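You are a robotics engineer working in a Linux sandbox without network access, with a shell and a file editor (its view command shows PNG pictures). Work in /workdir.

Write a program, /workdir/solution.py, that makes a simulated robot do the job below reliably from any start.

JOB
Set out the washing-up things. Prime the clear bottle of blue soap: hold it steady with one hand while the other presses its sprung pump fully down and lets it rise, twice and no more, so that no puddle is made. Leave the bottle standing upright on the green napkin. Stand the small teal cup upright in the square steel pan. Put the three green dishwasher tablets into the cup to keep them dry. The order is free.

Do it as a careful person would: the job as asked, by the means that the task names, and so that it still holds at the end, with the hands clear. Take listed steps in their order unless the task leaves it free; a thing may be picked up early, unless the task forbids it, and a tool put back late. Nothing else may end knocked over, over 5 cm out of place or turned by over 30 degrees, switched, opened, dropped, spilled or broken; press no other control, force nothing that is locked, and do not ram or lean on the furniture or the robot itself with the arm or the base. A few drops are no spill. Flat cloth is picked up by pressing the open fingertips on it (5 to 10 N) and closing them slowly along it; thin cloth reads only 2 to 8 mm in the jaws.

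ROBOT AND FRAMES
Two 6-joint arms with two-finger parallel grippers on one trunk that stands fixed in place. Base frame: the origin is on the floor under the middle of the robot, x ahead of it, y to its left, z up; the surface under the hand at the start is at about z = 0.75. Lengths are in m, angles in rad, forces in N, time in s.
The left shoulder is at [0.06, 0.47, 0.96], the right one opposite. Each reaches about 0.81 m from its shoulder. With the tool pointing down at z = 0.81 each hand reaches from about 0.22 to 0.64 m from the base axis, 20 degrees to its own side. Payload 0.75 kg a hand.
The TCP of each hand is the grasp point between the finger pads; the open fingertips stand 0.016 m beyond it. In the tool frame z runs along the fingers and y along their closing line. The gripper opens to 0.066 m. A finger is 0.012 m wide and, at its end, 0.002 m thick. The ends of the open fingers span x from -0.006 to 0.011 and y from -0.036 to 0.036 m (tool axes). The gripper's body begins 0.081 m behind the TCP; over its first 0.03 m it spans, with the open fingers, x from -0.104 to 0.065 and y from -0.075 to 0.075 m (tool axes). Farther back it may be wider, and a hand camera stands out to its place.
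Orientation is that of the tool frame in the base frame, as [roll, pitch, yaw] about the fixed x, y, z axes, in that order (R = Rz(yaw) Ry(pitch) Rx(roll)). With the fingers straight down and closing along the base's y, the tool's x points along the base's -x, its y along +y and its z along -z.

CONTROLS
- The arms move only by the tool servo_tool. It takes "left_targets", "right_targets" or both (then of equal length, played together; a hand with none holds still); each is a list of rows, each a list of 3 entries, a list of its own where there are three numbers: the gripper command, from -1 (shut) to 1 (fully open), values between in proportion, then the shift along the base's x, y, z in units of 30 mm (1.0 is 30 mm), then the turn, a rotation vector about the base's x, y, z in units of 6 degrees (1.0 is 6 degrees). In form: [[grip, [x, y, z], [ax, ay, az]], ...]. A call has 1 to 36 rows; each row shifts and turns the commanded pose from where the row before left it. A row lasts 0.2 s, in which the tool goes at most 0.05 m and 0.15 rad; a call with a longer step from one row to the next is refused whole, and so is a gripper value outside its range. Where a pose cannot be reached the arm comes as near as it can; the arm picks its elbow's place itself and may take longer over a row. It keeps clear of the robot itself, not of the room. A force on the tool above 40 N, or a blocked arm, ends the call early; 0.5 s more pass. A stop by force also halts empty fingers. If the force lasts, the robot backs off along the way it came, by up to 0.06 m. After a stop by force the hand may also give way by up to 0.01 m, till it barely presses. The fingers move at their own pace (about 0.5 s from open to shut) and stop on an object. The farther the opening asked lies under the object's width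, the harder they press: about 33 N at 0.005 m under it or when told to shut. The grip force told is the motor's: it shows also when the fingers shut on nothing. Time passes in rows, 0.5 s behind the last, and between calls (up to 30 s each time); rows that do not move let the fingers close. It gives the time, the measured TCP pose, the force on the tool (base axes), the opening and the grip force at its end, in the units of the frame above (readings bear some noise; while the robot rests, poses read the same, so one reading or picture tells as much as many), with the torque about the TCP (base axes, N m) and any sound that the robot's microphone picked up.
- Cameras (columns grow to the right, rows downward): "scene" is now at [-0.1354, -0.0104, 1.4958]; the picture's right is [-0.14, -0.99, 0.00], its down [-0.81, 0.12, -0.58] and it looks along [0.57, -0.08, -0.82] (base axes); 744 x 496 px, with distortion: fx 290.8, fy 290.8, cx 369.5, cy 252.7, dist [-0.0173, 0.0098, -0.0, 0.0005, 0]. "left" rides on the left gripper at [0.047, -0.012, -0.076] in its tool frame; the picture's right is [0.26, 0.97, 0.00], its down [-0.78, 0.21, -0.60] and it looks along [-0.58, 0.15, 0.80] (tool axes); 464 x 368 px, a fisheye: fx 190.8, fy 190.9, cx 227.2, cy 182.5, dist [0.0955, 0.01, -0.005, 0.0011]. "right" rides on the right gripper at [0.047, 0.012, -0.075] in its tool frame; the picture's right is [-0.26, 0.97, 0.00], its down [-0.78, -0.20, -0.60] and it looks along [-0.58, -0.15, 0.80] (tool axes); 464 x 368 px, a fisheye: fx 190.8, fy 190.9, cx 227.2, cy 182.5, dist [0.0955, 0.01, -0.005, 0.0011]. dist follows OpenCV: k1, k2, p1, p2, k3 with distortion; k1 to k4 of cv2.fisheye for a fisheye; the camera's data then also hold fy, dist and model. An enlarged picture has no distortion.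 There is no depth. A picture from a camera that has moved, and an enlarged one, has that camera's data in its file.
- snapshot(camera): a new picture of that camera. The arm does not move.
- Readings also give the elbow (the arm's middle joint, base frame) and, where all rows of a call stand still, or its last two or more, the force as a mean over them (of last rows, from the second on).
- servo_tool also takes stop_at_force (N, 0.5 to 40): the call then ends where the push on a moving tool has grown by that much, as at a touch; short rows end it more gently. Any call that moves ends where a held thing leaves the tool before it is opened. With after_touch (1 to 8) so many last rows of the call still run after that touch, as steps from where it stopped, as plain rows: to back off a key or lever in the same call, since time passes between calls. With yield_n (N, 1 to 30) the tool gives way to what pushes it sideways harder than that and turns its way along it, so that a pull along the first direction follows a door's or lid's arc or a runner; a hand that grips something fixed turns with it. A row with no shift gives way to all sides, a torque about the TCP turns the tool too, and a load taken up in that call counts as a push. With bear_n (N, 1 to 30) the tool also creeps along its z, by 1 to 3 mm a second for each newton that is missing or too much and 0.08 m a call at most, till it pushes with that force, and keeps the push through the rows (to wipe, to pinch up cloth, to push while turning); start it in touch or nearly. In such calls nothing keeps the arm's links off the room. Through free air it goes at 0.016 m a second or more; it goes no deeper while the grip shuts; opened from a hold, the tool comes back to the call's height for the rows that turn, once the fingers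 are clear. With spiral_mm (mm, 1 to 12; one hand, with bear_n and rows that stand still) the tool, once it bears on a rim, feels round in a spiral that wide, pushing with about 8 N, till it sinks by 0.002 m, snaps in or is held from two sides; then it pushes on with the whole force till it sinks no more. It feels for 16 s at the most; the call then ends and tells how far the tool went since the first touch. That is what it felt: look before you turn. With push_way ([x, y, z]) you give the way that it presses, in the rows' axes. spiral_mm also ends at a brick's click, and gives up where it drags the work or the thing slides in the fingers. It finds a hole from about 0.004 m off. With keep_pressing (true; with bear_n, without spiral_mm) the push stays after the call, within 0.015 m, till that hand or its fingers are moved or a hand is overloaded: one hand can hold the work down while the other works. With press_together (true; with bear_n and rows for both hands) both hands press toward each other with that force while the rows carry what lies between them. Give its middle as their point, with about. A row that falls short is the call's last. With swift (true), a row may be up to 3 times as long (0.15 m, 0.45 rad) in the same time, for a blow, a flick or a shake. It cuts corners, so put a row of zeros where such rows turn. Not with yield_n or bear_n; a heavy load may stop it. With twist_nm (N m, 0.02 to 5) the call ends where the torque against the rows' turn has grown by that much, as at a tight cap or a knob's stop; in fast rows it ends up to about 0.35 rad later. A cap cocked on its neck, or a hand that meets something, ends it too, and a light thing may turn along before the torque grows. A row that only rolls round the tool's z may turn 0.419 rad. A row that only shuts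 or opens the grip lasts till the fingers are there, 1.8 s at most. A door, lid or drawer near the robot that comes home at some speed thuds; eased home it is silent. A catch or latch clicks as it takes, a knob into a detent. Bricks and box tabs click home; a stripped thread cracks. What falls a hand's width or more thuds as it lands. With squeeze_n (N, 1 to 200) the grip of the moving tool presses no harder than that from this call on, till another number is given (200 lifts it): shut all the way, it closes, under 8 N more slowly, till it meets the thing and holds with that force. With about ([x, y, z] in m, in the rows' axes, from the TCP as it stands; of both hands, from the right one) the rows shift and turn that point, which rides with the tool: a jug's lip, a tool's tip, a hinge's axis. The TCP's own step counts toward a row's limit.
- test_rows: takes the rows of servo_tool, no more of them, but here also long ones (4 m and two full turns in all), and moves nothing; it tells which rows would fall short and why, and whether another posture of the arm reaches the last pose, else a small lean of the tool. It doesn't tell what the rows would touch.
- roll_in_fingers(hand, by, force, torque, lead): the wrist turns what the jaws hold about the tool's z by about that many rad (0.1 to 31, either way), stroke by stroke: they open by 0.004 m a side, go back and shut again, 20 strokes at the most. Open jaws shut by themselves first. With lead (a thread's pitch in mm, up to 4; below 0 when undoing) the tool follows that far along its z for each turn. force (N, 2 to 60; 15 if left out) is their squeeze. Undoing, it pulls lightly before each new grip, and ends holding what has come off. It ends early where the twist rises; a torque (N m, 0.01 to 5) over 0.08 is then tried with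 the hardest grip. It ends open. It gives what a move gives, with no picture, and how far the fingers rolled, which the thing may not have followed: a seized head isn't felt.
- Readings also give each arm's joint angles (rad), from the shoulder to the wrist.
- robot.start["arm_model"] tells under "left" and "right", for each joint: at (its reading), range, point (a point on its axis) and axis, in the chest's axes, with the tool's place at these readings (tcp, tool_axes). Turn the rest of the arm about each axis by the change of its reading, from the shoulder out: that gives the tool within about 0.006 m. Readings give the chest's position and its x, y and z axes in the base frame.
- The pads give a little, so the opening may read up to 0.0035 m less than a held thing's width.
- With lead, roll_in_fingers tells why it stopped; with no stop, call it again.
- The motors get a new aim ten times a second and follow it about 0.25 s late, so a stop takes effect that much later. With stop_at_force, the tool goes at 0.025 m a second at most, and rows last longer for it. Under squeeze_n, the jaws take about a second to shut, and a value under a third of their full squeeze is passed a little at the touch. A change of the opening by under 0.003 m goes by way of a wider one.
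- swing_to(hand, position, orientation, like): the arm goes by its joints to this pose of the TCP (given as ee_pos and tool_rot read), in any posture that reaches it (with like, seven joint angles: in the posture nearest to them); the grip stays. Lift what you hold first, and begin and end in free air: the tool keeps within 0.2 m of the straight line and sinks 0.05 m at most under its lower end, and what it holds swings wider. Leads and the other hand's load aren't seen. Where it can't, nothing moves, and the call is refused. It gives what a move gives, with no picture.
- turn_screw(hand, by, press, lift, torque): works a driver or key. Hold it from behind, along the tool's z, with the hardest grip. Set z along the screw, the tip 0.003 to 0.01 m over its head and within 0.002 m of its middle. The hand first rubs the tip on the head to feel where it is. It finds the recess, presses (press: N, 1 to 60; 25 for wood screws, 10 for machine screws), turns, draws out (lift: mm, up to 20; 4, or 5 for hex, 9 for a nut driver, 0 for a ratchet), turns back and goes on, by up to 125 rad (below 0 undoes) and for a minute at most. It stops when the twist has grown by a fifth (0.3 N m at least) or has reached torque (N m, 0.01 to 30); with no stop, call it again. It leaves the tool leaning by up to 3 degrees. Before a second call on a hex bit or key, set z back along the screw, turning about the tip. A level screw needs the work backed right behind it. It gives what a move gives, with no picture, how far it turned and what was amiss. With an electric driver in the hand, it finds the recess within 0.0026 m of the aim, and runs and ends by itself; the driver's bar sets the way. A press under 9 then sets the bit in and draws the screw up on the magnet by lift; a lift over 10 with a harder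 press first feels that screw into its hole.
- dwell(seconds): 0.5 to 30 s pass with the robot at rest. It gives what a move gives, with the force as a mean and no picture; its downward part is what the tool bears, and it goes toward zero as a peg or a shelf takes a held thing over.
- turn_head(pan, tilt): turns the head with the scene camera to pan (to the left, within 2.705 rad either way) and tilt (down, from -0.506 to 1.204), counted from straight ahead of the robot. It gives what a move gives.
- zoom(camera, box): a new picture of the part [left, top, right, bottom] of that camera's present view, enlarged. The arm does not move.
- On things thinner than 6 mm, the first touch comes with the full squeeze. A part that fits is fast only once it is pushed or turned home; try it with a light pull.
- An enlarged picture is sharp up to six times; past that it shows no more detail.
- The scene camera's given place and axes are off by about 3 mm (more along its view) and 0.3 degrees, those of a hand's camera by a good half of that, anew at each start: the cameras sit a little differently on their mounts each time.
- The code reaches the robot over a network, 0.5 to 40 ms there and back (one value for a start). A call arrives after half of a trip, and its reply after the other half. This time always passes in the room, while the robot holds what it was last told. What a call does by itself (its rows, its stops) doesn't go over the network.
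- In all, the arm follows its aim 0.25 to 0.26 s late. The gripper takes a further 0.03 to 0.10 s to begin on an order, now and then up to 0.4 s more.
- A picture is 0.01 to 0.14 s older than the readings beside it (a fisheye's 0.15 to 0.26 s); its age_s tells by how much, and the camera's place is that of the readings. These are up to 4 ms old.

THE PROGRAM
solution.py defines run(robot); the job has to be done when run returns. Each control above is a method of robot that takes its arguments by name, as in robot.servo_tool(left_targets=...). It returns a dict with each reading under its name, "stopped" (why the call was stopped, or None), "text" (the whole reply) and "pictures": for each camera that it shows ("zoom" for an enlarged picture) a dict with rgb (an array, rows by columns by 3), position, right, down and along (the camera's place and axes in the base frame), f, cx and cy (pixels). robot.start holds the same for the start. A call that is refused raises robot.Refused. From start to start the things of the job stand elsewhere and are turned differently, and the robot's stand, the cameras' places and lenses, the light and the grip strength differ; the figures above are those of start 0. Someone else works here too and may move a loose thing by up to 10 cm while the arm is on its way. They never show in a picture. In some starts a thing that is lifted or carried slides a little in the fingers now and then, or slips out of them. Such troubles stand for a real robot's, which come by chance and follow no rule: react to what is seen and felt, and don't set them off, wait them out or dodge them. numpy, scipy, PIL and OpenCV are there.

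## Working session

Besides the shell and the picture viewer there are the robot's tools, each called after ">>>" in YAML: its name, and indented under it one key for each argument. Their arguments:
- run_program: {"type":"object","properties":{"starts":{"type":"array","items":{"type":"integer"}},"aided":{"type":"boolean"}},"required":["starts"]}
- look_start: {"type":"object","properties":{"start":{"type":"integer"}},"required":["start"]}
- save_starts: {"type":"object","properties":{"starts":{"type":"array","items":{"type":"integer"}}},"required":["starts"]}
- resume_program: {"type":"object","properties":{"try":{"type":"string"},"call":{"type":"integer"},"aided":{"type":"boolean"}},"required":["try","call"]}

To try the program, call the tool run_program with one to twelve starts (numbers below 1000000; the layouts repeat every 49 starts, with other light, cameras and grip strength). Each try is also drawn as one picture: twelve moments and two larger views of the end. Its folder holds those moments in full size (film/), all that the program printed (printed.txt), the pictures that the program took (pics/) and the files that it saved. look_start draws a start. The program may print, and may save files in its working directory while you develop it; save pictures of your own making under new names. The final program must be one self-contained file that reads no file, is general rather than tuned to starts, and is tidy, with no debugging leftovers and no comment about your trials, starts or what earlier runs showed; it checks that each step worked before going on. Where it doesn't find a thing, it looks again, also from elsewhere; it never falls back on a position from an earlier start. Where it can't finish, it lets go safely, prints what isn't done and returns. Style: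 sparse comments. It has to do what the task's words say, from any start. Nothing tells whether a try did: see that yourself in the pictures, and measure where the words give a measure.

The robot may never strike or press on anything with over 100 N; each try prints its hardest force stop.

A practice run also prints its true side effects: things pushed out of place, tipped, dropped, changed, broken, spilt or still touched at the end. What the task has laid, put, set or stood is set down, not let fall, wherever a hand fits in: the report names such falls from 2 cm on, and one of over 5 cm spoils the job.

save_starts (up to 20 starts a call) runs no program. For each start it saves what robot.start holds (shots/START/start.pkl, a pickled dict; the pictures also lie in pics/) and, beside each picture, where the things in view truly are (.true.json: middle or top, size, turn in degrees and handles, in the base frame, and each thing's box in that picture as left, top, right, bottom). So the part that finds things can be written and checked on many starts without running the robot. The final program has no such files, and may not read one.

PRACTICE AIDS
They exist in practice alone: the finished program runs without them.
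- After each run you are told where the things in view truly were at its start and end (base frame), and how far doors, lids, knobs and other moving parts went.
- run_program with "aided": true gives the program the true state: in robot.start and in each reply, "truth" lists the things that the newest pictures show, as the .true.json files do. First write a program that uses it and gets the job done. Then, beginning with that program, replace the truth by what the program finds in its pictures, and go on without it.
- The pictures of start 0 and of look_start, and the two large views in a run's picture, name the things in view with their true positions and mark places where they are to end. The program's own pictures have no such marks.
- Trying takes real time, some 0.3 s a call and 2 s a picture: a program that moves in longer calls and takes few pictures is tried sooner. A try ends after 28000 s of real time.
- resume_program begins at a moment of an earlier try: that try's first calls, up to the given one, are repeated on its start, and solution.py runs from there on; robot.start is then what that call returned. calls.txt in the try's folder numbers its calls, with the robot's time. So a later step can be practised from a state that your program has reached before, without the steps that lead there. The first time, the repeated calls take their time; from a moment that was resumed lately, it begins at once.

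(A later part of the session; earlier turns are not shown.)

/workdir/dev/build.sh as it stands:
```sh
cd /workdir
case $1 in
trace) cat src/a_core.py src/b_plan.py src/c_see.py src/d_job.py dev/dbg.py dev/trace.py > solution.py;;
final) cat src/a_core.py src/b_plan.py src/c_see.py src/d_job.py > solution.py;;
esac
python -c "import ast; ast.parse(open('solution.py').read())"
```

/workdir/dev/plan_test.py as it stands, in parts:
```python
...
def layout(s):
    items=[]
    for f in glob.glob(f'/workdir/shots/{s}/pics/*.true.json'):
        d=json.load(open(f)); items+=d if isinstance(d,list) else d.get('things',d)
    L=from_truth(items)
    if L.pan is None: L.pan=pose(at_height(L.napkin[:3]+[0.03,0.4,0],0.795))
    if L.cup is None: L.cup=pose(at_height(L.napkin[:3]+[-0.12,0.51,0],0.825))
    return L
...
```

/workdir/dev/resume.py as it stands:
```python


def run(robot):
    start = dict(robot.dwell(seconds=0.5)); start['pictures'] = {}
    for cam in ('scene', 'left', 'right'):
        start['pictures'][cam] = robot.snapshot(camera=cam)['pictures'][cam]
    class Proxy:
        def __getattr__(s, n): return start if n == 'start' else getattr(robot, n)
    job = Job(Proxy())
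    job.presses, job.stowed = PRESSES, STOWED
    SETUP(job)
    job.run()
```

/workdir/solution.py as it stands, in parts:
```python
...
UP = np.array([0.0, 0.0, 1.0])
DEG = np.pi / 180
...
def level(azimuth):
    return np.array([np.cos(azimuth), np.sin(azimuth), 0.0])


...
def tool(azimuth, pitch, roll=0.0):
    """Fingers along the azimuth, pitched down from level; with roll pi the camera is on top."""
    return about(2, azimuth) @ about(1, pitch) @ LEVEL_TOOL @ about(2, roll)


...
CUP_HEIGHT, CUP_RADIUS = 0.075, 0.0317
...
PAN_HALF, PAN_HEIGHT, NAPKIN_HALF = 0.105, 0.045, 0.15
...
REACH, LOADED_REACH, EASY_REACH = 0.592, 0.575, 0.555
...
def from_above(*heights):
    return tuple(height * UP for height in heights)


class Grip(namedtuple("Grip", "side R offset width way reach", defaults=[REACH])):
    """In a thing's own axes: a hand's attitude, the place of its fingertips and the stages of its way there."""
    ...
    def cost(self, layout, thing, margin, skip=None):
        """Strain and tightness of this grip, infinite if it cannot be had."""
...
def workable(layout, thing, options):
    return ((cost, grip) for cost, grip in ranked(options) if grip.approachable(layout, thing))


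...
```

>>> run_program:
  starts: [5024,5025,5026,5027,5028,5029,5030,5031,5032,5033,5034,5035]

```text
start 5024: the program ran to its end; ended at 322 s after 291 calls; force stops 0; side effects: brush cup tipped; brush cup was dropped, not set down; brush cup was let fall 6 cm into its place; picture: runs/101_start5024/film.png
truly, at the start (base frame, m): hand soap bottle middle [0.385, -0.003, 0.828], turned 60.0 degrees; hand soap pump middle [0.388, -0.005, 0.928], slid to -0.0 (shut 0.0, open 0.013); green napkin middle [0.57, -0.26, 0.75], its own corners [[0.697, -0.091, 0.75], [0.4, -0.133, 0.75], [0.442, -0.429, 0.75], [0.739, -0.388, 0.75]], 100% lying open; brush cup middle [0.45, 0.25, 0.788], turned 180.0 degrees; cakepan top [0.6, 0.14, 0.754], turned -180.0 degrees; dishwasher tablet middle [0.464, 0.133, 0.758], turned 122.0 degrees; dishwasher tablet middle [0.415, 0.086, 0.758], turned -87.0 degrees; dishwasher tablet middle [0.544, 0.007, 0.758], turned -87.0 degrees; bunch of keys middle [0.45, -0.28, 0.754], turned -150.0 degrees
truly, at the end (base frame, m): hand soap bottle middle [0.581, -0.254, 0.829], turned -31.0 degrees; hand soap pump middle [0.579, -0.257, 0.929], slid to -0.0 (shut 0.0, open 0.013); green napkin middle [0.57, -0.26, 0.75], its own corners [[0.697, -0.091, 0.75], [0.4, -0.133, 0.75], [0.442, -0.429, 0.75], [0.739, -0.388, 0.75]], 100% lying open; brush cup middle [0.577, 0.148, 0.783], turned -94.0 degrees; cakepan top [0.6, 0.14, 0.754], turned -180.0 degrees; dishwasher tablet middle [0.597, 0.147, 0.779], turned 171.0 degrees; dishwasher tablet middle [0.575, 0.147, 0.779], turned -45.0 degrees; dishwasher tablet middle [0.651, 0.138, 0.762], turned -98.0 degrees; bunch of keys middle [0.45, -0.28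, 0.754], turned -150.0 degrees
truly, parts that move: hand soap pump slides from 0 (shut) to 13 (open) mm: -0 at the start, -0 to 13 on the way, -0 at the end
Looking again: the tablet is not where it was.
Looking again: the cup is not in the fingers.
Not done: the cup does not stand in the pan; the cup was not found.

start 5025: the program ran to its end; ended at 314 s after 304 calls; force stops 0; side effects: none; picture: runs/101_start5025/film.png
truly, at the start (base frame, m): hand soap bottle middle [0.527, 0.064, 0.828], turned 173.0 degrees; hand soap pump middle [0.528, 0.068, 0.928], slid to -0.0 (shut 0.0, open 0.013); green napkin middle [0.52, -0.16, 0.75], its own corners [[0.647, 0.009, 0.75], [0.35, -0.033, 0.75], [0.392, -0.329, 0.75], [0.689, -0.288, 0.75]], 100% lying open; brush cup middle [0.4, 0.35, 0.788], turned 180.0 degrees; cakepan top [0.55, 0.24, 0.754], turned -180.0 degrees; dishwasher tablet middle [0.415, 0.232, 0.758], turned -28.0 degrees; dishwasher tablet middle [0.267, 0.114, 0.758], turned 49.0 degrees; dishwasher tablet middle [0.346, 0.109, 0.758], turned -130.0 degrees; cake pan middle [0.55, 0.24, 0.772], turned -180.0 degrees
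truly, at the end (base frame, m): hand soap bottle middle [0.525, -0.158, 0.829], turned 91.0 degrees; hand soap pump middle [0.529, -0.158, 0.929], slid to -0.0 (shut 0.0, open 0.013); green napkin middle [0.52, -0.16, 0.75], its own corners [[0.647, 0.009, 0.75], [0.35, -0.033, 0.75], [0.392, -0.329, 0.75], [0.689, -0.288, 0.75]], 100% lying open; brush cup middle [0.55, 0.25, 0.792], turned 180.0 degrees; cakepan top [0.55, 0.24, 0.754], turned 180.0 degrees; dishwasher tablet middle [0.55, 0.252, 0.798], turned -8.0 degrees; dishwasher tablet middle [0.55, 0.251, 0.766], turned 172.0 degrees; dishwasher tablet middle [0.55, 0.252, 0.782], turned -14.0 degrees; bunch of keys middle [0.4, -0.18, 0.754], turned -150.0 degrees
truly, parts that move: hand soap pump slides from 0 (shut) to 13 (open) mm: -0 at the start, -0 to 13 on the way, -0 at the end
Done.

start 5026: the program ran to its end; ended at 255 s after 245 calls; force stops 0; side effects: none; picture: runs/101_start5026/film.png
truly, at the start (base frame, m): hand soap bottle middle [0.484, 0.02, 0.828], turned 165.0 degrees; hand soap pump middle [0.485, 0.024, 0.928], slid to -0.0 (shut 0.0, open 0.013); green napkin middle [0.57, -0.21, 0.75], its own corners [[0.697, -0.041, 0.75], [0.4, -0.083, 0.75], [0.442, -0.379, 0.75], [0.739, -0.338, 0.75]], 100% lying open; brush cup middle [0.45, 0.3, 0.788], turned 180.0 degrees; cakepan top [0.6, 0.19, 0.754], turned -180.0 degrees; dishwasher tablet middle [0.394, 0.18, 0.758], turned -166.0 degrees; dishwasher tablet middle [0.299, 0.062, 0.758], turned 90.0 degrees; dishwasher tablet middle [0.401, 0.049, 0.758], turned 56.0 degrees; bunch of keys middle [0.45, -0.23, 0.754], turned -150.0 degrees
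truly, at the end (base frame, m): hand soap bottle middle [0.564, -0.209, 0.829], turned 109.0 degrees; hand soap pump middle [0.567, -0.207, 0.929], slid to -0.0 (shut 0.0, open 0.013); green napkin middle [0.57, -0.211, 0.75], its own corners [[0.698, -0.042, 0.75], [0.402, -0.085, 0.75], [0.442, -0.379, 0.75], [0.739, -0.339, 0.75]], 100% lying open; brush cup middle [0.557, 0.213, 0.792], turned 177.0 degrees; cakepan top [0.6, 0.19, 0.754], turned 180.0 degrees; dishwasher tablet middle [0.558, 0.217, 0.782], turned 165.0 degrees; dishwasher tablet middle [0.555, 0.214, 0.766], turned 158.0 degrees; dishwasher tablet middle [0.558, 0.213, 0.798], turned -21.0 degrees; bunch of keys middle [0.45, -0.23, 0.754], turned -150.0 degrees
truly, parts that move: hand soap pump slides from 0 (shut) to 13 (open) mm: -0 at the start, -0 to 13 on the way, -0 at the end
Done.

start 5027: the program ran to its end; ended at 239 s after 238 calls; force stops 0; side effects: none; picture: runs/101_start5027/film.png
truly, at the start (base frame, m): hand soap bottle middle [0.428, -0.035, 0.828], turned -48.0 degrees; hand soap pump middle [0.425, -0.038, 0.928], slid to -0.0 (shut 0.0, open 0.013); green napkin middle [0.52, -0.26, 0.75], its own corners [[0.647, -0.091, 0.75], [0.35, -0.133, 0.75], [0.392, -0.43, 0.75], [0.689, -0.388, 0.75]], 100% lying open; brush cup middle [0.4, 0.25, 0.788], turned 180.0 degrees; cakepan top [0.55, 0.14, 0.754], turned 180.0 degrees; dishwasher tablet middle [0.281, 0.107, 0.758], turned -91.0 degrees; dishwasher tablet middle [0.298, -0.024, 0.758], turned -160.0 degrees; dishwasher tablet middle [0.402, 0.055, 0.758], turned 61.0 degrees; bunch of keys middle [0.4, -0.28, 0.754], turned -150.0 degrees; cake pan middle [0.55, 0.14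, 0.772], turned 180.0 degrees
truly, at the end (base frame, m): hand soap bottle middle [0.526, -0.266, 0.829], turned 11.0 degrees; hand soap pump middle [0.526, -0.27, 0.929], slid to -0.0 (shut 0.0, open 0.013); green napkin middle [0.52, -0.26, 0.75], its own corners [[0.647, -0.091, 0.75], [0.353, -0.133, 0.75], [0.392, -0.43, 0.75], [0.689, -0.388, 0.75]], 100% lying open; brush cup middle [0.507, 0.16, 0.792], turned 173.0 degrees; cakepan top [0.55, 0.14, 0.754], turned 180.0 degrees; dishwasher tablet middle [0.506, 0.161, 0.766], turned -44.0 degrees; dishwasher tablet middle [0.509, 0.163, 0.782], turned -43.0 degrees; dishwasher tablet middle [0.504, 0.161, 0.798], turned 128.0 degrees; bunch of keys middle [0.4, -0.28, 0.754], turned -150.0 degrees
truly, parts that move: hand soap pump slides from 0 (shut) to 13 (open) mm: -0 at the start, -0 to 13 on the way, -0 at the end
Done.

start 5028: the program ran to its end; ended at 336 s after 314 calls; force stops 0; side effects: none; picture: runs/101_start5028/film.png
truly, at the start (base frame, m): hand soap bottle middle [0.574, 0.014, 0.828], turned -120.0 degrees; hand soap pump middle [0.571, 0.016, 0.928], slid to -0.0 (shut 0.0, open 0.013); green napkin middle [0.57, -0.21, 0.75], its own corners [[0.697, -0.041, 0.75], [0.4, -0.083, 0.75], [0.442, -0.379, 0.75], [0.739, -0.338, 0.75]], 100% lying open; brush cup middle [0.45, 0.3, 0.788], turned 180.0 degrees; cakepan top [0.6, 0.19, 0.754], turned -180.0 degrees; dishwasher tablet middle [0.362, 0.18, 0.758], turned 125.0 degrees; dishwasher tablet middle [0.27, 0.126, 0.758], turned 85.0 degrees; dishwasher tablet middle [0.406, 0.073, 0.758], turned -119.0 degrees
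truly, at the end (base frame, m): hand soap bottle middle [0.567, -0.211, 0.829], turned -10.0 degrees; hand soap pump middle [0.566, -0.215, 0.929], slid to -0.0 (shut 0.0, open 0.013); green napkin middle [0.57, -0.21, 0.75], its own corners [[0.697, -0.041, 0.75], [0.4, -0.083, 0.75], [0.442, -0.379, 0.75], [0.739, -0.338, 0.75]], 100% lying open; brush cup middle [0.558, 0.211, 0.792], turned 178.0 degrees; cakepan top [0.6, 0.19, 0.754], turned -180.0 degrees; dishwasher tablet middle [0.557, 0.212, 0.766], turned 154.0 degrees; dishwasher tablet middle [0.559, 0.21, 0.782], turned 155.0 degrees; dishwasher tablet middle [0.555, 0.212, 0.798], turned -28.0 degrees; bunch of keys middle [0.45, -0.23, 0.754], turned -150.0 degrees
truly, parts that move: hand soap pump slides from 0 (shut) to 13 (open) mm: -0 at the start, -0 to 13 on the way, -0 at the end
Done.

start 5029: the program ran to its end; ended at 251 s after 241 calls; force stops 0; side effects: none; picture: runs/101_start5029/film.png
truly, at the start (base frame, m): hand soap bottle middle [0.469, -0.045, 0.828], turned -98.0 degrees; hand soap pump middle [0.465, -0.045, 0.928], slid to -0.0 (shut 0.0, open 0.013); green napkin middle [0.57, -0.26, 0.75], its own corners [[0.697, -0.091, 0.75], [0.4, -0.133, 0.75], [0.442, -0.43, 0.75], [0.739, -0.388, 0.75]], 100% lying open; brush cup middle [0.45, 0.25, 0.788], turned 180.0 degrees; cakepan top [0.6, 0.14, 0.754], turned 180.0 degrees; dishwasher tablet middle [0.409, 0.135, 0.758], turned -169.0 degrees; dishwasher tablet middle [0.321, 0.049, 0.758], turned 51.0 degrees; dishwasher tablet middle [0.339, 0.102, 0.758], turned -18.0 degrees; bunch of keys middle [0.45, -0.28, 0.754], turned -150.0 degrees
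truly, at the end (base frame, m): hand soap bottle middle [0.573, -0.261, 0.829], turned -11.0 degrees; hand soap pump middle [0.573, -0.265, 0.929], slid to -0.0 (shut 0.0, open 0.013); green napkin middle [0.569, -0.26, 0.75], its own corners [[0.697, -0.091, 0.75], [0.4, -0.133, 0.75], [0.442, -0.43, 0.75], [0.739, -0.388, 0.75]], 100% lying open; brush cup middle [0.56, 0.164, 0.792], turned 177.0 degrees; cakepan top [0.6, 0.14, 0.754], turned 180.0 degrees; dishwasher tablet middle [0.562, 0.165, 0.766], turned 167.0 degrees; dishwasher tablet middle [0.562, 0.163, 0.782], turned 158.0 degrees; dishwasher tablet middle [0.563, 0.165, 0.798], turned -22.0 degrees; bunch of keys middle [0.45, -0.28, 0.754], turned -150.0 degrees
truly, parts that move: hand soap pump slides from 0 (shut) to 13 (open) mm: -0 at the start, -0 to 13 on the way, -0 at the end
Done.

start 5030: the program ran to its end; ended at 311 s after 297 calls; force stops 0; side effects: none; picture: runs/101_start5030/film.png
truly, at the start (base frame, m): hand soap bottle middle [0.553, 0.022, 0.828], turned -65.0 degrees; hand soap pump middle [0.549, 0.02, 0.928], slid to -0.0 (shut 0.0, open 0.013); green napkin middle [0.52, -0.21, 0.75], its own corners [[0.647, -0.041, 0.75], [0.35, -0.083, 0.75], [0.392, -0.38, 0.75], [0.689, -0.338, 0.75]], 100% lying open; brush cup middle [0.4, 0.3, 0.788], turned 180.0 degrees; cakepan top [0.55, 0.19, 0.754], turned 180.0 degrees; dishwasher tablet middle [0.365, 0.179, 0.758], turned -96.0 degrees; dishwasher tablet middle [0.256, 0.115, 0.758], turned -26.0 degrees; dishwasher tablet middle [0.365, 0.058, 0.758], turned -86.0 degrees
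truly, at the end (base frame, m): hand soap bottle middle [0.51, -0.217, 0.829], turned 10.0 degrees; hand soap pump middle [0.511, -0.221, 0.929], slid to -0.0 (shut 0.0, open 0.013); green napkin middle [0.52, -0.211, 0.75], its own corners [[0.647, -0.041, 0.75], [0.352, -0.085, 0.75], [0.392, -0.38, 0.75], [0.689, -0.338, 0.75]], 100% lying open; brush cup middle [0.524, 0.207, 0.792], turned -178.0 degrees; cakepan top [0.55, 0.19, 0.754], turned 180.0 degrees; dishwasher tablet middle [0.523, 0.204, 0.782], turned -22.0 degrees; dishwasher tablet middle [0.523, 0.205, 0.766], turned -27.0 degrees; dishwasher tablet middle [0.525, 0.207, 0.798], turned -26.0 degrees; bunch of keys middle [0.4, -0.231, 0.754], turned -150.0 degrees
truly, parts that move: hand soap pump slides from 0 (shut) to 13 (open) mm: -0 at the start, -0 to 13 on the way, -0 at the end
Done.

start 5031: the program ran to its end; ended at 252 s after 238 calls; force stops 0; side effects: none; picture: runs/101_start5031/film.png
truly, at the start (base frame, m): hand soap bottle middle [0.541, -0.036, 0.828], turned 12.0 degrees; hand soap pump middle [0.542, -0.04, 0.928], slid to -0.0 (shut 0.0, open 0.013); green napkin middle [0.62, -0.26, 0.75], its own corners [[0.747, -0.091, 0.75], [0.45, -0.133, 0.75], [0.492, -0.43, 0.75], [0.789, -0.388, 0.75]], 100% lying open; brush cup middle [0.5, 0.25, 0.788], turned 180.0 degrees; cakepan top [0.65, 0.14, 0.754], turned 180.0 degrees; dishwasher tablet middle [0.389, 0.075, 0.758], turned 105.0 degrees; dishwasher tablet middle [0.317, 0.034, 0.758], turned 152.0 degrees; dishwasher tablet middle [0.446, 0.008, 0.758], turned -177.0 degrees
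truly, at the end (base frame, m): hand soap bottle middle [0.619, -0.266, 0.829], turned -29.0 degrees; hand soap pump middle [0.617, -0.27, 0.929], slid to -0.0 (shut 0.0, open 0.013); green napkin middle [0.619, -0.26, 0.75], its own corners [[0.747, -0.091, 0.75], [0.45, -0.133, 0.75], [0.492, -0.429, 0.75], [0.789, -0.388, 0.75]], 100% lying open; brush cup middle [0.61, 0.162, 0.792], turned -158.0 degrees; cakepan top [0.65, 0.14, 0.754], turned 180.0 degrees; dishwasher tablet middle [0.608, 0.162, 0.782], turned 180.0 degrees; dishwasher tablet middle [0.609, 0.161, 0.766], turned 180.0 degrees; dishwasher tablet middle [0.609, 0.162, 0.798], turned -22.0 degrees; bunch of keys middle [0.5, -0.28, 0.754], turned -150.0 degrees
truly, parts that move: hand soap pump slides from 0 (shut) to 13 (open) mm: -0 at the start, -0 to 13 on the way, -0 at the end
Done.

start 5032: the program ran to its end; ended at 286 s after 275 calls; force stops 0; side effects: none; picture: runs/101_start5032/film.png
truly, at the start (base frame, m): hand soap bottle middle [0.449, -0.016, 0.828], turned 92.0 degrees; hand soap pump middle [0.453, -0.016, 0.928], slid to -0.0 (shut 0.0, open 0.013); green napkin middle [0.57, -0.26, 0.75], its own corners [[0.697, -0.091, 0.75], [0.4, -0.133, 0.75], [0.442, -0.43, 0.75], [0.739, -0.388, 0.75]], 100% lying open; brush cup middle [0.45, 0.25, 0.788], turned 180.0 degrees; cakepan top [0.6, 0.14, 0.754], turned 180.0 degrees; dishwasher tablet middle [0.395, 0.062, 0.758], turned 132.0 degrees; dishwasher tablet middle [0.326, 0.102, 0.758], turned 129.0 degrees; dishwasher tablet middle [0.363, -0.006, 0.758], turned -116.0 degrees; bunch of keys middle [0.45, -0.28, 0.754], turned -150.0 degrees
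truly, at the end (base frame, m): hand soap bottle middle [0.571, -0.255, 0.829], turned -30.0 degrees; hand soap pump middle [0.569, -0.258, 0.929], slid to -0.0 (shut 0.0, open 0.013); green napkin middle [0.569, -0.26, 0.75], its own corners [[0.697, -0.091, 0.75], [0.401, -0.133, 0.75], [0.442, -0.43, 0.75], [0.739, -0.388, 0.75]], 100% lying open; brush cup middle [0.557, 0.161, 0.792], turned -179.0 degrees; cakepan top [0.6, 0.14, 0.754], turned 180.0 degrees; dishwasher tablet middle [0.556, 0.161, 0.782], turned 166.0 degrees; dishwasher tablet middle [0.554, 0.161, 0.766], turned 176.0 degrees; dishwasher tablet middle [0.553, 0.161, 0.798], turned -23.0 degrees; bunch of keys middle [0.45, -0.28, 0.754], turned -150.0 degrees
truly, parts that move: hand soap pump slides from 0 (shut) to 13 (open) mm: -0 at the start, -0 to 13 on the way, -0 at the end
Done.

start 5033: the program ran to its end; ended at 251 s after 254 calls; force stops 0; side effects: none; picture: runs/101_start5033/film.png
truly, at the start (base frame, m): hand soap bottle middle [0.367, -0.011, 0.828], turned 163.0 degrees; hand soap pump middle [0.368, -0.007, 0.928], slid to -0.0 (shut 0.0, open 0.013); green napkin middle [0.57, -0.26, 0.75], its own corners [[0.697, -0.091, 0.75], [0.4, -0.133, 0.75], [0.442, -0.43, 0.75], [0.739, -0.388, 0.75]], 100% lying open; brush cup middle [0.45, 0.25, 0.788], turned 180.0 degrees; cakepan top [0.6, 0.14, 0.754], turned 180.0 degrees; dishwasher tablet middle [0.425, 0.135, 0.758], turned 60.0 degrees; dishwasher tablet middle [0.275, 0.058, 0.758], turned 5.0 degrees; dishwasher tablet middle [0.448, 0.063, 0.758], turned 102.0 degrees; bunch of keys middle [0.45, -0.28, 0.754], turned -150.0 degrees
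truly, at the end (base frame, m): hand soap bottle middle [0.562, -0.262, 0.829], turned 87.0 degrees; hand soap pump middle [0.566, -0.263, 0.929], slid to -0.0 (shut 0.0, open 0.013); green napkin middle [0.569, -0.26, 0.75], its own corners [[0.695, -0.089, 0.75], [0.4, -0.137, 0.75], [0.442, -0.429, 0.75], [0.739, -0.386, 0.75]], 100% lying open; brush cup middle [0.57, 0.154, 0.792], turned -139.0 degrees; cakepan top [0.6, 0.14, 0.754], turned 180.0 degrees; dishwasher tablet middle [0.567, 0.154, 0.782], turned -172.0 degrees; dishwasher tablet middle [0.571, 0.155, 0.766], turned 8.0 degrees; dishwasher tablet middle [0.573, 0.155, 0.798], turned 9.0 degrees; bunch of keys middle [0.45, -0.28, 0.754], turned -151.0 degrees
truly, parts that move: hand soap pump slides from 0 (shut) to 13 (open) mm: -0 at the start, -0 to 13 on the way, -0 at the end
Done.

start 5034: the program ran to its end; ended at 350 s after 329 calls; force stops 0; side effects: none; picture: runs/101_start5034/film.png
truly, at the start (base frame, m): hand soap bottle middle [0.378, 0.039, 0.828], turned -168.0 degrees; hand soap pump middle [0.377, 0.043, 0.928], slid to -0.0 (shut 0.0, open 0.013); green napkin middle [0.52, -0.21, 0.75], its own corners [[0.647, -0.041, 0.75], [0.35, -0.083, 0.75], [0.392, -0.379, 0.75], [0.689, -0.338, 0.75]], 100% lying open; brush cup middle [0.4, 0.3, 0.788], turned 180.0 degrees; cakepan top [0.55, 0.19, 0.754], turned -180.0 degrees; dishwasher tablet middle [0.311, 0.127, 0.758], turned -151.0 degrees; dishwasher tablet middle [0.366, 0.165, 0.758], turned 178.0 degrees; dishwasher tablet middle [0.417, 0.176, 0.758], turned -101.0 degrees; cake pan middle [0.55, 0.19, 0.772], turned -180.0 degrees
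truly, at the end (base frame, m): hand soap bottle middle [0.512, -0.213, 0.829], turned 89.0 degrees; hand soap pump middle [0.516, -0.213, 0.929], slid to -0.0 (shut 0.0, open 0.013); green napkin middle [0.52, -0.21, 0.75], its own corners [[0.647, -0.041, 0.75], [0.35, -0.083, 0.75], [0.392, -0.379, 0.75], [0.689, -0.338, 0.75]], 100% lying open; brush cup middle [0.549, 0.192, 0.792], turned -180.0 degrees; cakepan top [0.55, 0.19, 0.754], turned 180.0 degrees; dishwasher tablet middle [0.55, 0.191, 0.782], turned -15.0 degrees; dishwasher tablet middle [0.549, 0.194, 0.766], turned 161.0 degrees; dishwasher tablet middle [0.545, 0.194, 0.798], turned -38.0 degrees; bunch of keys middle [0.4, -0.23, 0.754], turned -150.0 degrees
truly, parts that move: hand soap pump slides from 0 (shut) to 13 (open) mm: -0 at the start, -0 to 13 on the way, -0 at the end
Looking again: the tablet is not where it was.
Done.

start 5035: the program ran to its end; ended at 392 s after 362 calls; force stops 1, the hardest at 40 N; side effects: none; picture: runs/101_start5035/film.png
truly, at the start (base frame, m): hand soap bottle middle [0.586, -0.04, 0.828], turned -105.0 degrees; hand soap pump middle [0.582, -0.039, 0.928], slid to -0.0 (shut 0.0, open 0.013); green napkin middle [0.62, -0.26, 0.75], its own corners [[0.747, -0.091, 0.75], [0.45, -0.133, 0.75], [0.492, -0.43, 0.75], [0.789, -0.388, 0.75]], 100% lying open; brush cup middle [0.5, 0.25, 0.788], turned 180.0 degrees; cakepan top [0.65, 0.14, 0.754], turned 180.0 degrees; dishwasher tablet middle [0.464, 0.058, 0.758], turned -135.0 degrees; dishwasher tablet middle [0.325, 0.028, 0.758], turned -3.0 degrees; dishwasher tablet middle [0.424, -0.003, 0.758], turned -160.0 degrees
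truly, at the end (base frame, m): hand soap bottle middle [0.622, -0.259, 0.829], turned -30.0 degrees; hand soap pump middle [0.62, -0.262, 0.929], slid to -0.0 (shut 0.0, open 0.013); green napkin middle [0.619, -0.26, 0.75], its own corners [[0.747, -0.091, 0.75], [0.45, -0.133, 0.75], [0.492, -0.429, 0.75], [0.789, -0.388, 0.75]], 100% lying open; brush cup middle [0.609, 0.156, 0.792], turned -157.0 degrees; cakepan top [0.65, 0.14, 0.754], turned 180.0 degrees; dishwasher tablet middle [0.61, 0.155, 0.766], turned 176.0 degrees; dishwasher tablet middle [0.605, 0.155, 0.782], turned -12.0 degrees; dishwasher tablet middle [0.606, 0.157, 0.798], turned 15.0 degrees; bunch of keys middle [0.5, -0.28, 0.754], turned -150.0 degrees
truly, parts that move: hand soap pump slides from 0 (shut) to 13 (open) mm: -0 at the start, -0 to 13 on the way, -0 at the end
Looking again: the left arm was stopped: stopped in row 5 (left hand): the force on the tool passed its limit at 40 N (the readings are from after the stop); the commanded pose is now the measured one.
Done.
```

View /workdir/runs/101_start5024/film.png

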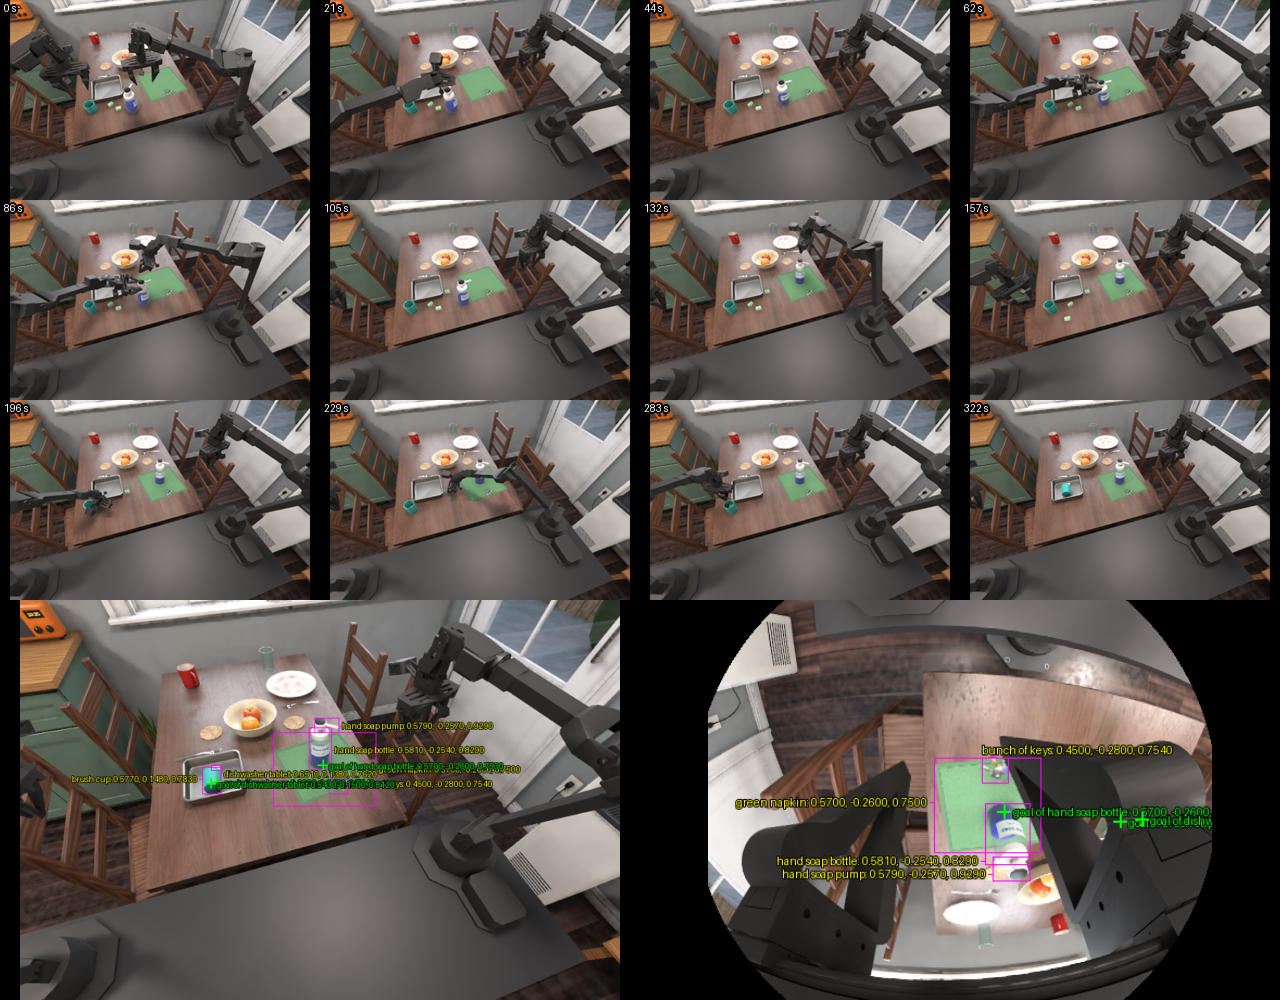

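```bash
cd /workdir; ls runs/101_start5024 runs/101_start5024/film; tail -32 runs/101_start5024/calls.txt; ls runs/101_start5024/pics | tail -12; grep -l "cup is not in the fingers" runs/*/printed.txt
```

```text
runs/101_start5024:
calls.txt
film
film.png
pics
printed.txt
solution.py

runs/101_start5024/film:
00_0s.png
01_21s.png
02_44s.png
03_62s.png
04_86s.png
05_105s.png
06_132s.png
07_157s.png
08_196s.png
09_229s.png
10_283s.png
11_322s.png
260 281.2 s servo_tool
261 282.1 s servo_tool
262 283.5 s servo_tool
263 284.4 s servo_tool
264 286.0 s swing_to
265 286.1 s zoom
266 289.7 s servo_tool
267 291.0 s swing_to
268 292.2 s swing_to
269 293.0 s servo_tool
270 293.0 s zoom
271 294.1 s servo_tool
272 294.1 s zoom
273 295.3 s servo_tool
274 295.3 s zoom
275 296.4 s servo_tool
276 297.4 s servo_tool
277 298.9 s servo_tool
278 301.8 s servo_tool
279 303.6 s servo_tool
280 304.7 s servo_tool
281 307.4 s servo_tool
282 308.8 s swing_to
283 310.1 s swing_to
284 311.5 s swing_to
285 311.5 s zoom
286 314.5 s swing_to
287 314.5 s zoom
288 317.4 s swing_to
289 318.8 s swing_to
290 318.8 s zoom
291 321.7 s swing_to
305_zoom.json
305_zoom.png
307_zoom.json
307_zoom.png
309_zoom.json
309_zoom.png
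321_zoom.json
321_zoom.png
323_zoom.json
323_zoom.png
327_zoom.json
327_zoom.png
runs/037_start1044/printed.txt
runs/047_start2041/printed.txt
runs/080_start4024/printed.txt
runs/085_start4032/printed.txt
runs/101_start5024/printed.txt
```

```bash
cd /workdir; cat > dev/x3.py <<'EOF'

PRESSES, STOWED = 2, 3
def SETUP(job): pass
EOF
sh dev/build.sh trace; cat dev/resume.py dev/x3.py >> solution.py
for r in 037_start1044 047_start2041 080_start4024 085_start4032; do echo == $r; cat runs/$r/printed.txt | head -5; ls runs/$r | head -20 | tr '\n' ' '; tail -1 runs/$r/calls.txt; done
```

```text
== 037_start1044
Looking again: the cup is not in the fingers.
Done.
calls.txt d002_tab.jpg d003_tab.jpg d004_tab.jpg d005_tab.jpg d006_inhand.jpg d007_cup.jpg d008_cup.jpg d009_cup.jpg d010_cup.jpg d012_tab.jpg d013_tab.jpg d014_tab.jpg d015_tab.jpg d016_inhand.jpg d017_cup.jpg d018_cup.jpg d019_cup.jpg d020_cup.jpg d022_tab.jpg 303 308.2 s zoom
== 047_start2041
STOP call 27 stopped in row 1 (right hand): the held thing left the tool; the comma
Looking again: the right arm was stopped: stopped in row 1 (right hand): the held thing left the tool; the commanded pose is now the measured one.
Looking again: the bottle is not where it was.
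Looking again: the cup is not in the fingers.
Done.
calls.txt d002_bot.jpg d003_bot.jpg d004_bot.jpg d005_bot.jpg d006_bot.jpg d007_inhand.jpg d009_bot.jpg d010_bot.jpg d011_bot.jpg d012_bot.jpg d013_inhand.jpg d014_inhand.jpg d015_inhand.jpg d017_bot.jpg d019_bot.jpg d020_bot.jpg d021_bot.jpg d022_bot.jpg d023_bot.jpg 314 307.5 s zoom
== 080_start4024
Looking again: the cup is not in the fingers.
Done.
calls.txt film film.png pics printed.txt solution.py 289 332.6 s zoom
== 085_start4032
Looking again: the cup is not in the fingers.
Done.
calls.txt film film.png pics printed.txt solution.py 258 269.9 s zoom
```

>>> resume_program:
  try: "101_start5024"
  call: 264
  aided: true

```text
start 5024: the program ran to its end; ended at 326 s after 35 calls; force stops 0; side effects: brush cup tipped; brush cup was dropped, not set down; brush cup was let fall 6 cm into its place; picture: runs/102_start5024/film.png
truly, at the start (base frame, m): hand soap bottle middle [0.385, -0.003, 0.828], turned 60.0 degrees; hand soap pump middle [0.388, -0.005, 0.928], slid to -0.0 (shut 0.0, open 0.013); green napkin middle [0.57, -0.26, 0.75], its own corners [[0.697, -0.091, 0.75], [0.4, -0.133, 0.75], [0.442, -0.429, 0.75], [0.739, -0.388, 0.75]], 100% lying open; brush cup middle [0.45, 0.25, 0.788], turned 180.0 degrees; cakepan top [0.6, 0.14, 0.754], turned -180.0 degrees; dishwasher tablet middle [0.464, 0.133, 0.758], turned 122.0 degrees; dishwasher tablet middle [0.415, 0.086, 0.758], turned -87.0 degrees; dishwasher tablet middle [0.544, 0.007, 0.758], turned -87.0 degrees; bunch of keys middle [0.45, -0.28, 0.754], turned -150.0 degrees
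truly, at the end (base frame, m): hand soap bottle middle [0.581, -0.254, 0.829], turned -31.0 degrees; hand soap pump middle [0.579, -0.257, 0.929], slid to -0.0 (shut 0.0, open 0.013); green napkin middle [0.57, -0.26, 0.75], its own corners [[0.697, -0.091, 0.75], [0.4, -0.133, 0.75], [0.442, -0.429, 0.75], [0.739, -0.388, 0.75]], 100% lying open; brush cup middle [0.555, 0.135, 0.783], turned -101.0 degrees; dishwasher tablet middle [0.624, 0.104, 0.762], turned -82.0 degrees; bunch of keys middle [0.45, -0.28, 0.754], turned -150.0 degrees
truly, parts that move: hand soap pump slides from 0 (shut) to 13 (open) mm: -0 at the start, -0 to 13 on the way, -0 at the end
Looking again: the cup is not in the fingers.
Not done: the cup does not stand in the pan; the cup was not found.
```

```bash
cd /workdir; cat runs/102_start5024/trace.txt | cut -c1-260; for r in 037_start1044 047_start2041; do echo == $r; grep -n -B8 -A6 "cup is not in" runs/$r/trace.txt | cut -c1-220; done
```

```text
SURVEY s001 {'bot': '591 -254 239', 'cup': '455 251 0', 'pan': '609 142 -0', 'nap': '578 -260 8'} [] [([459.2, -287.7], 41)] gap -175.8
   truth bot 581 -254 750 t0; pump 0.0; nap 570 -260 1.00; cup 449 249 750 t0; tab 446 246 786 t0; key 450 -280 748 t4
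CARRY t=287 call 3 the cup left lift 0.063 to [583.6 157.4] turn 40
 l jaws[0.02] c4 p [ 282.7  398.3 1094.4] w 20.0 g 0.2 F [-0.6  0.3 -1.7] | 
 l go c7 off [-1.1  1.4 -2. ] w 20.0 | pan 600 140 750 t0
  d002 see cup jump [-7.1  0.9  3.5] lean/yaw [-0.  0.  0.]  q 1.00
 l go c9 off [-1.9  1.1  0.5] w 20.0 | tab 449 252 770 t0
  d003 see cup jump [-1.2  0.5 -1.7] lean/yaw [-0.1  0.1  0. ]  q 1.00
 l go c11 off [-0.2 -1.4 -1.6] w 20.0 | tab 447 250 754 t0
  d004 see cup jump [ 1.9 -0.4  2.2] lean/yaw [-0.2  0.1 -0. ]  q 1.00
 l go c13 off [0.7 1.1 2. ] w 20.0 | 
  FINAL cup err [ 1.2 -0.5  3. ] q 1.00 pitch 70 stretch 0.402
 l jaws[0.0] c15 p [422.2 267.1 829.8] w 3.0 g 25.0 F [ 2.4 -1.5  8.4] | cup 450 254 750 t0; tab 451 255 770 t0; tab 452 254 754 t0; tab 452 256 786 t0
 l go c16 off [ 2.6  0.9 -2.2] w 3.0 | cup 450 254 809 t1; tab 452 256 829 t1; tab 452 254 813 t1; tab 453 256 845 t1
  HOVER off [ 2.6  0.9 -2.2] stretch 0.416 dt 1.5
  d005 INHAND cup [-0.9  3.8 -2.8] lean [0. 0.] q 0.96 
 l go c18 off [-2.6  1.6 -1.9] w 0.0 | cup 554 132 739 t87; tab 565 132 757 t89; tab 541 136 758 t89; tab 624 104 754 t180; pan 599 140 750 t0
Looking again: the cup is not in the fingers.
 l jaws[0.02] c19 p [544.7 152.9 893.3] w 20.0 g 0.0 F [ 3.  -2.   0.9] | cup 555 135 738 t88; tab 565 134 757 t91; tab 542 139 757 t91
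 l rise[0.01] c20 p [545.3 150.7 902.6] w 20.0 g 0.0 F [-14.5   9.3  -3. ] | 
 l go c21 off [ 4.5 -1.7 -4.9] w 20.0 | 
SURVEY s006 {'bot': '591 -254 238', 'cup': None, 'pan': '608 142 -0', 'nap': '578 -260 8'} [] [([459.4, -287.7], 41)] gap -175.8
   truth bot 581 -254 750 t0; pump 0.0; nap 570 -260 1.00; cup 555 135 738 t88; tab 624 104 754 t180; key 450 -280 748 t4
SURVEY s007 {'bot': '602 -235 239', 'cup': None, 'pan': None, 'nap': '589 -240 10'} [] [([470.0, -272.0], 42)] gap -175.3
   truth bot 581 -254 750 t0; pump 0.0; nap 570 -260 1.00; cup 555 135 738 t88; tab 624 104 754 t180; key 450 -280 748 t4
SURVEY s008 {'bot': '590 -267 288', 'cup': None, 'pan': '598 130 1', 'nap': '577 -273 9'} [] [([458.0, -305.4], 39)] gap -175.0
   truth bot 581 -254 750 t0; pump 0.0; nap 570 -260 1.00; cup 555 135 738 t88; tab 624 104 754 t180; pan 599 140 750 t0; key 450 -280 748 t4
Not done: the cup does not stand in the pan; the cup was not found.
== 037_start1044
238- l go c261 off [ 0.6  2.  -0.4] w 19.8 | 
239-  d068 see cup jump [-0.5 -1.9 -2.4] lean/yaw [ 1. -2. -0.] q 1.00
240- l go c263 off [-0.3  1.   1.6] w 19.8 | 
241-  d069 see cup jump [-2.2 -1.6 -0.1] lean/yaw [ 1.5 -2.6  0. ] q 1.00
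242- l go c265 off [-0.7 -0.7 -0.3] w 19.8 | 
243-  FINAL cup err [ 0.8 -0.3  0. ] q 0.97 pitch 87 stretch 0.380
244- l jaws[0.0] c267 p [379.1 266.2 825.4] w 4.6 g 33.5 F [ 5.1 -2.1 10.1] | 
245- l go c268 off [ 2.  -2.9  1.7] w 0.0 | 
246:Looking again: the cup is not in the fingers.
247- l jaws[0.02] c269 p [378.5 260.8 893.1] w 20.1 g 0.0 F [-1.4 -0.6 -7.6] | 
248- l rise[0.01] c270 p [377.8 261.3 906.3] w 20.1 g 0.1 F [-0.6 -0.1 -9.4] | 
249- l go c271 off [-0.4 -2.3 -0.1] w 20.1 | 
250-SURVEY s070 {'bot': '521 -262 19', 'cup': '347 284 0', 'pan': '550 142 -0', 'nap': '520 -259 8'} [] [([400.3, -287.4], 41)] gap -186.1
251-   truth 
252-CARRY t=278 call 274 the cup left lift 0.063 to [512.9 167.3] turn -0
== 047_start2041
244- l go c269 off [-0.8 -0.3  0.4] w 19.9 | 
245-  d068 see cup jump [ 1.1  1.9 -1.3] lean/yaw [-2.1  0.8 -0. ] q 1.00
246- l go c271 off [-1.1  1.  -0.8] w 19.9 | 
247-  d069 see cup jump [ 1.   1.8 -0.8] lean/yaw [-2.3  1.   0. ] q 1.00
248- l go c273 off [ 0.3 -0.2 -0.1] w 19.9 | 
249-  FINAL cup err [-1.3  0.1 -0.5] q 0.99 pitch 87 stretch 0.356
250- l jaws[0.0] c275 p [374.8 316.7 827.9] w 4.5 g 26.0 F [-5.9  3.5  6.4] | 
251- l go c276 off [ 4.2 -0.6  2.5] w 0.0 | 
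252:Looking again: the cup is not in the fingers.
253- l jaws[0.02] c277 p [380.5 319.9 894.8] w 19.9 g 0.1 F [ 1.9 -1.  -9.2] | 
254- l rise[0.01] c278 p [381.1 319.6 910.7] w 19.9 g 0.1 F [ 0.8  0.3 -9.7] | 
255- l go c279 off [1.1 0.9 0.3] w 19.9 | 
256-SURVEY s070 {'bot': '502 -200 287', 'cup': '344 321 -0', 'pan': '548 187 -0', 'nap': '521 -210 6'} [] [([400.8, -236.1], 40)] gap -171.7
257-   truth 
258-CARRY t=275 call 282 the cup left lift 0.063 to [535.2 194.2] turn 0
```

```bash
cd /workdir; cat > dev/x3.py <<'EOF'

PRESSES, STOWED = 2, 3
DEPTH, MARGIN = 0.022, 0.012
def SETUP(job): pass
def cup_grips(layout):
    options = []
    for angle, tip, inner in product(range(0, 360, 20), (0, 10, -10, 20, -20, 30), (1, -1)):
        offset = inner * (CUP_RADIUS - 0.002) * level((angle + 90) * DEG) - DEPTH * UP
        R = tool(angle * DEG, (90 + tip) * DEG)
        grip = Grip("left", R, offset, 0.02, from_above(*(DEPTH + np.array([0.066, 0.031, 0.008]))), LOADED_REACH)
        options.append((grip.cost(layout, layout.cup, 0.01) + 0.075 * abs(tip), grip))
    return workable(layout, layout.cup, options)
def over_the_pan(goal):
    return PAN_HEIGHT + MARGIN, []
EOF
sh dev/build.sh trace; cat dev/resume.py dev/x3.py >> solution.py
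```

```text
(no output)
```

>>> resume_program:
  try: "101_start5024"
  call: 264
  aided: true

```text
start 5024: the program ran to its end; ended at 322 s after 37 calls; force stops 0; side effects: none; picture: runs/103_start5024/film.png
truly, at the start (base frame, m): hand soap bottle middle [0.385, -0.003, 0.828], turned 60.0 degrees; hand soap pump middle [0.388, -0.005, 0.928], slid to -0.0 (shut 0.0, open 0.013); green napkin middle [0.57, -0.26, 0.75], its own corners [[0.697, -0.091, 0.75], [0.4, -0.133, 0.75], [0.442, -0.429, 0.75], [0.739, -0.388, 0.75]], 100% lying open; brush cup middle [0.45, 0.25, 0.788], turned 180.0 degrees; cakepan top [0.6, 0.14, 0.754], turned -180.0 degrees; dishwasher tablet middle [0.464, 0.133, 0.758], turned 122.0 degrees; dishwasher tablet middle [0.415, 0.086, 0.758], turned -87.0 degrees; dishwasher tablet middle [0.544, 0.007, 0.758], turned -87.0 degrees; bunch of keys middle [0.45, -0.28, 0.754], turned -150.0 degrees
truly, at the end (base frame, m): hand soap bottle middle [0.581, -0.254, 0.829], turned -31.0 degrees; hand soap pump middle [0.579, -0.257, 0.929], slid to -0.0 (shut 0.0, open 0.013); green napkin middle [0.57, -0.26, 0.75], its own corners [[0.697, -0.091, 0.75], [0.4, -0.133, 0.75], [0.442, -0.429, 0.75], [0.739, -0.388, 0.75]], 100% lying open; brush cup middle [0.569, 0.158, 0.792], turned -137.0 degrees; dishwasher tablet middle [0.57, 0.162, 0.798], turned -161.0 degrees; bunch of keys middle [0.45, -0.28, 0.754], turned -150.0 degrees
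truly, parts that move: hand soap pump slides from 0 (shut) to 13 (open) mm: -0 at the start, -0 to -0 on the way, -0 at the end
Done.
```

```bash
cd /workdir; cat runs/103_start5024/trace.txt | cut -c1-260 | tail -n +9
```

```text
 l go c11 off [-0.4 -0.3 -0.6] w 20.0 | 
  d004 see cup jump [ 1.4 -0.1 -0.7] lean/yaw [-0.1  0.1 -0. ]  q 1.00
 l go c13 off [ 1.2 -0.3  2.4] w 20.0 | cup 448 249 750 t0
  FINAL cup err [-0.1 -0.6  0.6] q 1.00 pitch 69 stretch 0.400
 l jaws[0.0] c15 p [421.6 266.  818.9] w 3.9 g 24.8 F [ 4.2 -2.2  9.8] | cup 450 256 749 t3; tab 452 256 754 t3; tab 450 261 786 t3
 l go c16 off [ 3.3 -0.1 -3.1] w 3.9 | cup 452 256 802 t3; tab 455 256 808 t3; tab 453 261 839 t3
  HOVER off [ 3.3 -0.1 -3.1] stretch 0.413 dt 1.4
  d005 INHAND cup [-1.4  6.8  3.4] lean [-0.  0.] q 0.87 tab 456 258 824 t3
 l go c19 off [ 0.6 -1.8 -0.1] w 3.2 | cup 574 157 807 t6; tab 575 161 828 t6; tab 576 157 813 t6; tab 571 162 844 t6
  HOVER off [ 0.6 -1.8 -0.1] stretch 0.533 dt 3.7
  d006 INHAND cup [-4.7  5.2  1.9] lean [-0.1 -0.1] q 0.85 tab 575 160 828 t6
 l press[2.0, 2.6] c23 p [545.9 152.5 824.4] w 3.0 g 24.9 F [-2.   1.2  6.3] | cup 573 160 753 t6; tab 570 165 790 t6
 l jaws[0.02] c24 p [545.9 152.3 824.5] w 20.0 g 0.0 F [-1.4 -0.3  1. ] | cup 576 159 754 t0; tab 577 162 790 t0
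 l rise[0.008] c27 p [539.3 156.6 835.7] w 20.0 g 0.0 F [  0.9  -0.3 -10. ] | cup 569 158 754 t0; tab 570 162 790 t0
 l go c28 off [ 4.3 -1.4  2.9] w 20.0 | 
 l go c29 off [ 2.1 -0.5 -0.2] w 20.0 | 
SURVEY s007 {'bot': '591 -254 238', 'cup': '580 161 0', 'pan': '610 142 -0', 'nap': '578 -260 8'} [] [([459.2, -287.7], 41)] gap -175.8
   truth bot 581 -254 750 t0; pump 0.0; nap 570 -260 1.00; cup 569 158 754 t0; tab 570 162 790 t0; key 450 -280 748 t4
Done.
```

```bash
cd /workdir; sed -i 's/^DEPTH, MARGIN = .*/DEPTH, MARGIN = 0.022, 0.018/' dev/x3.py
sh dev/build.sh trace; cat dev/resume.py dev/x3.py >> solution.py
```

```text
(no output)
```

>>> resume_program:
  try: "101_start5024"
  call: 264
  aided: true

```text
start 5024: the program ran to its end; ended at 323 s after 37 calls; force stops 0; side effects: none; picture: runs/104_start5024/film.png
truly, at the start (base frame, m): hand soap bottle middle [0.385, -0.003, 0.828], turned 60.0 degrees; hand soap pump middle [0.388, -0.005, 0.928], slid to -0.0 (shut 0.0, open 0.013); green napkin middle [0.57, -0.26, 0.75], its own corners [[0.697, -0.091, 0.75], [0.4, -0.133, 0.75], [0.442, -0.429, 0.75], [0.739, -0.388, 0.75]], 100% lying open; brush cup middle [0.45, 0.25, 0.788], turned 180.0 degrees; cakepan top [0.6, 0.14, 0.754], turned -180.0 degrees; dishwasher tablet middle [0.464, 0.133, 0.758], turned 122.0 degrees; dishwasher tablet middle [0.415, 0.086, 0.758], turned -87.0 degrees; dishwasher tablet middle [0.544, 0.007, 0.758], turned -87.0 degrees; bunch of keys middle [0.45, -0.28, 0.754], turned -150.0 degrees
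truly, at the end (base frame, m): hand soap bottle middle [0.581, -0.254, 0.829], turned -31.0 degrees; hand soap pump middle [0.579, -0.257, 0.929], slid to -0.0 (shut 0.0, open 0.013); green napkin middle [0.57, -0.26, 0.75], its own corners [[0.697, -0.091, 0.75], [0.4, -0.133, 0.75], [0.442, -0.429, 0.75], [0.739, -0.388, 0.75]], 100% lying open; brush cup middle [0.569, 0.163, 0.792], turned -133.0 degrees; cakepan top [0.6, 0.14, 0.754], turned -180.0 degrees; dishwasher tablet middle [0.57, 0.166, 0.798], turned -138.0 degrees; bunch of keys middle [0.45, -0.28, 0.754], turned -150.0 degrees
truly, parts that move: hand soap pump slides from 0 (shut) to 13 (open) mm: -0 at the start, -0 to -0 on the way, -0 at the end
Done.
```

```bash
cd /workdir; cat runs/104_start5024/trace.txt | cut -c1-260 | tail -n +11
```

```text
 l go c13 off [0.3 0.6 2.4] w 20.0 | cup 448 250 750 t0; tab 446 250 754 t0; tab 446 247 786 t0
  FINAL cup err [0.3 0.1 2.1] q 1.00 pitch 70 stretch 0.398
 l jaws[0.0] c15 p [420.8 266.7 819.8] w 3.5 g 24.8 F [-7.2  1.   7.4] | cup 449 255 749 t5; tab 452 255 754 t5; tab 453 257 786 t5
 l go c16 off [ 3.2  0.8 -2.6] w 3.7 | cup 452 256 808 t4; tab 455 255 814 t4; tab 455 257 846 t4
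  HOVER off [ 3.2  0.8 -2.6] stretch 0.415 dt 1.6
  d005 INHAND cup [-1.2  6.5  2.7] lean [-0.1  0. ] q 0.87 tab 455 257 830 t4
 l go c19 off [ 2.  -3.8  2. ] w 3.5 | cup 576 156 816 t5; tab 578 159 838 t5; tab 579 157 822 t5; tab 578 159 854 t5
  HOVER off [ 2.  -3.8  2. ] stretch 0.536 dt 3.8
  d006 INHAND cup [-4.7  4.5  3.1] lean [ 0. -0.] q 0.84 cup 576 156 817 t5
 l press[2.0, 2.6] c23 p [544.6 153.8 823.8] w 3.5 g 25.2 F [-1.  -0.4  5.8] | cup 572 162 753 t4; tab 573 165 790 t4
 l jaws[0.02] c24 p [544.7 153.6 824. ] w 19.6 g 0.1 F [-1.1  0.   0.2] | cup 574 162 754 t0; tab 575 165 790 t0
 l rise[0.008] c27 p [538.3 157.6 835.9] w 19.6 g 0.0 F [ 4.2 -2.1 -9.5] | cup 569 163 754 t0; tab 570 166 790 t0
 l go c28 off [ 4.4 -0.6  1.4] w 19.6 | 
 l go c29 off [ 2.4 -0.5 -0.4] w 19.6 | 
SURVEY s007 {'bot': '591 -254 238', 'cup': '580 165 0', 'pan': '610 142 -0', 'nap': '578 -260 8'} [] [([459.2, -287.7], 41)] gap -175.8
   truth bot 581 -254 750 t0; pump 0.0; nap 570 -260 1.00; cup 569 163 754 t0; tab 570 166 790 t0; key 450 -280 748 t4
Done.
```

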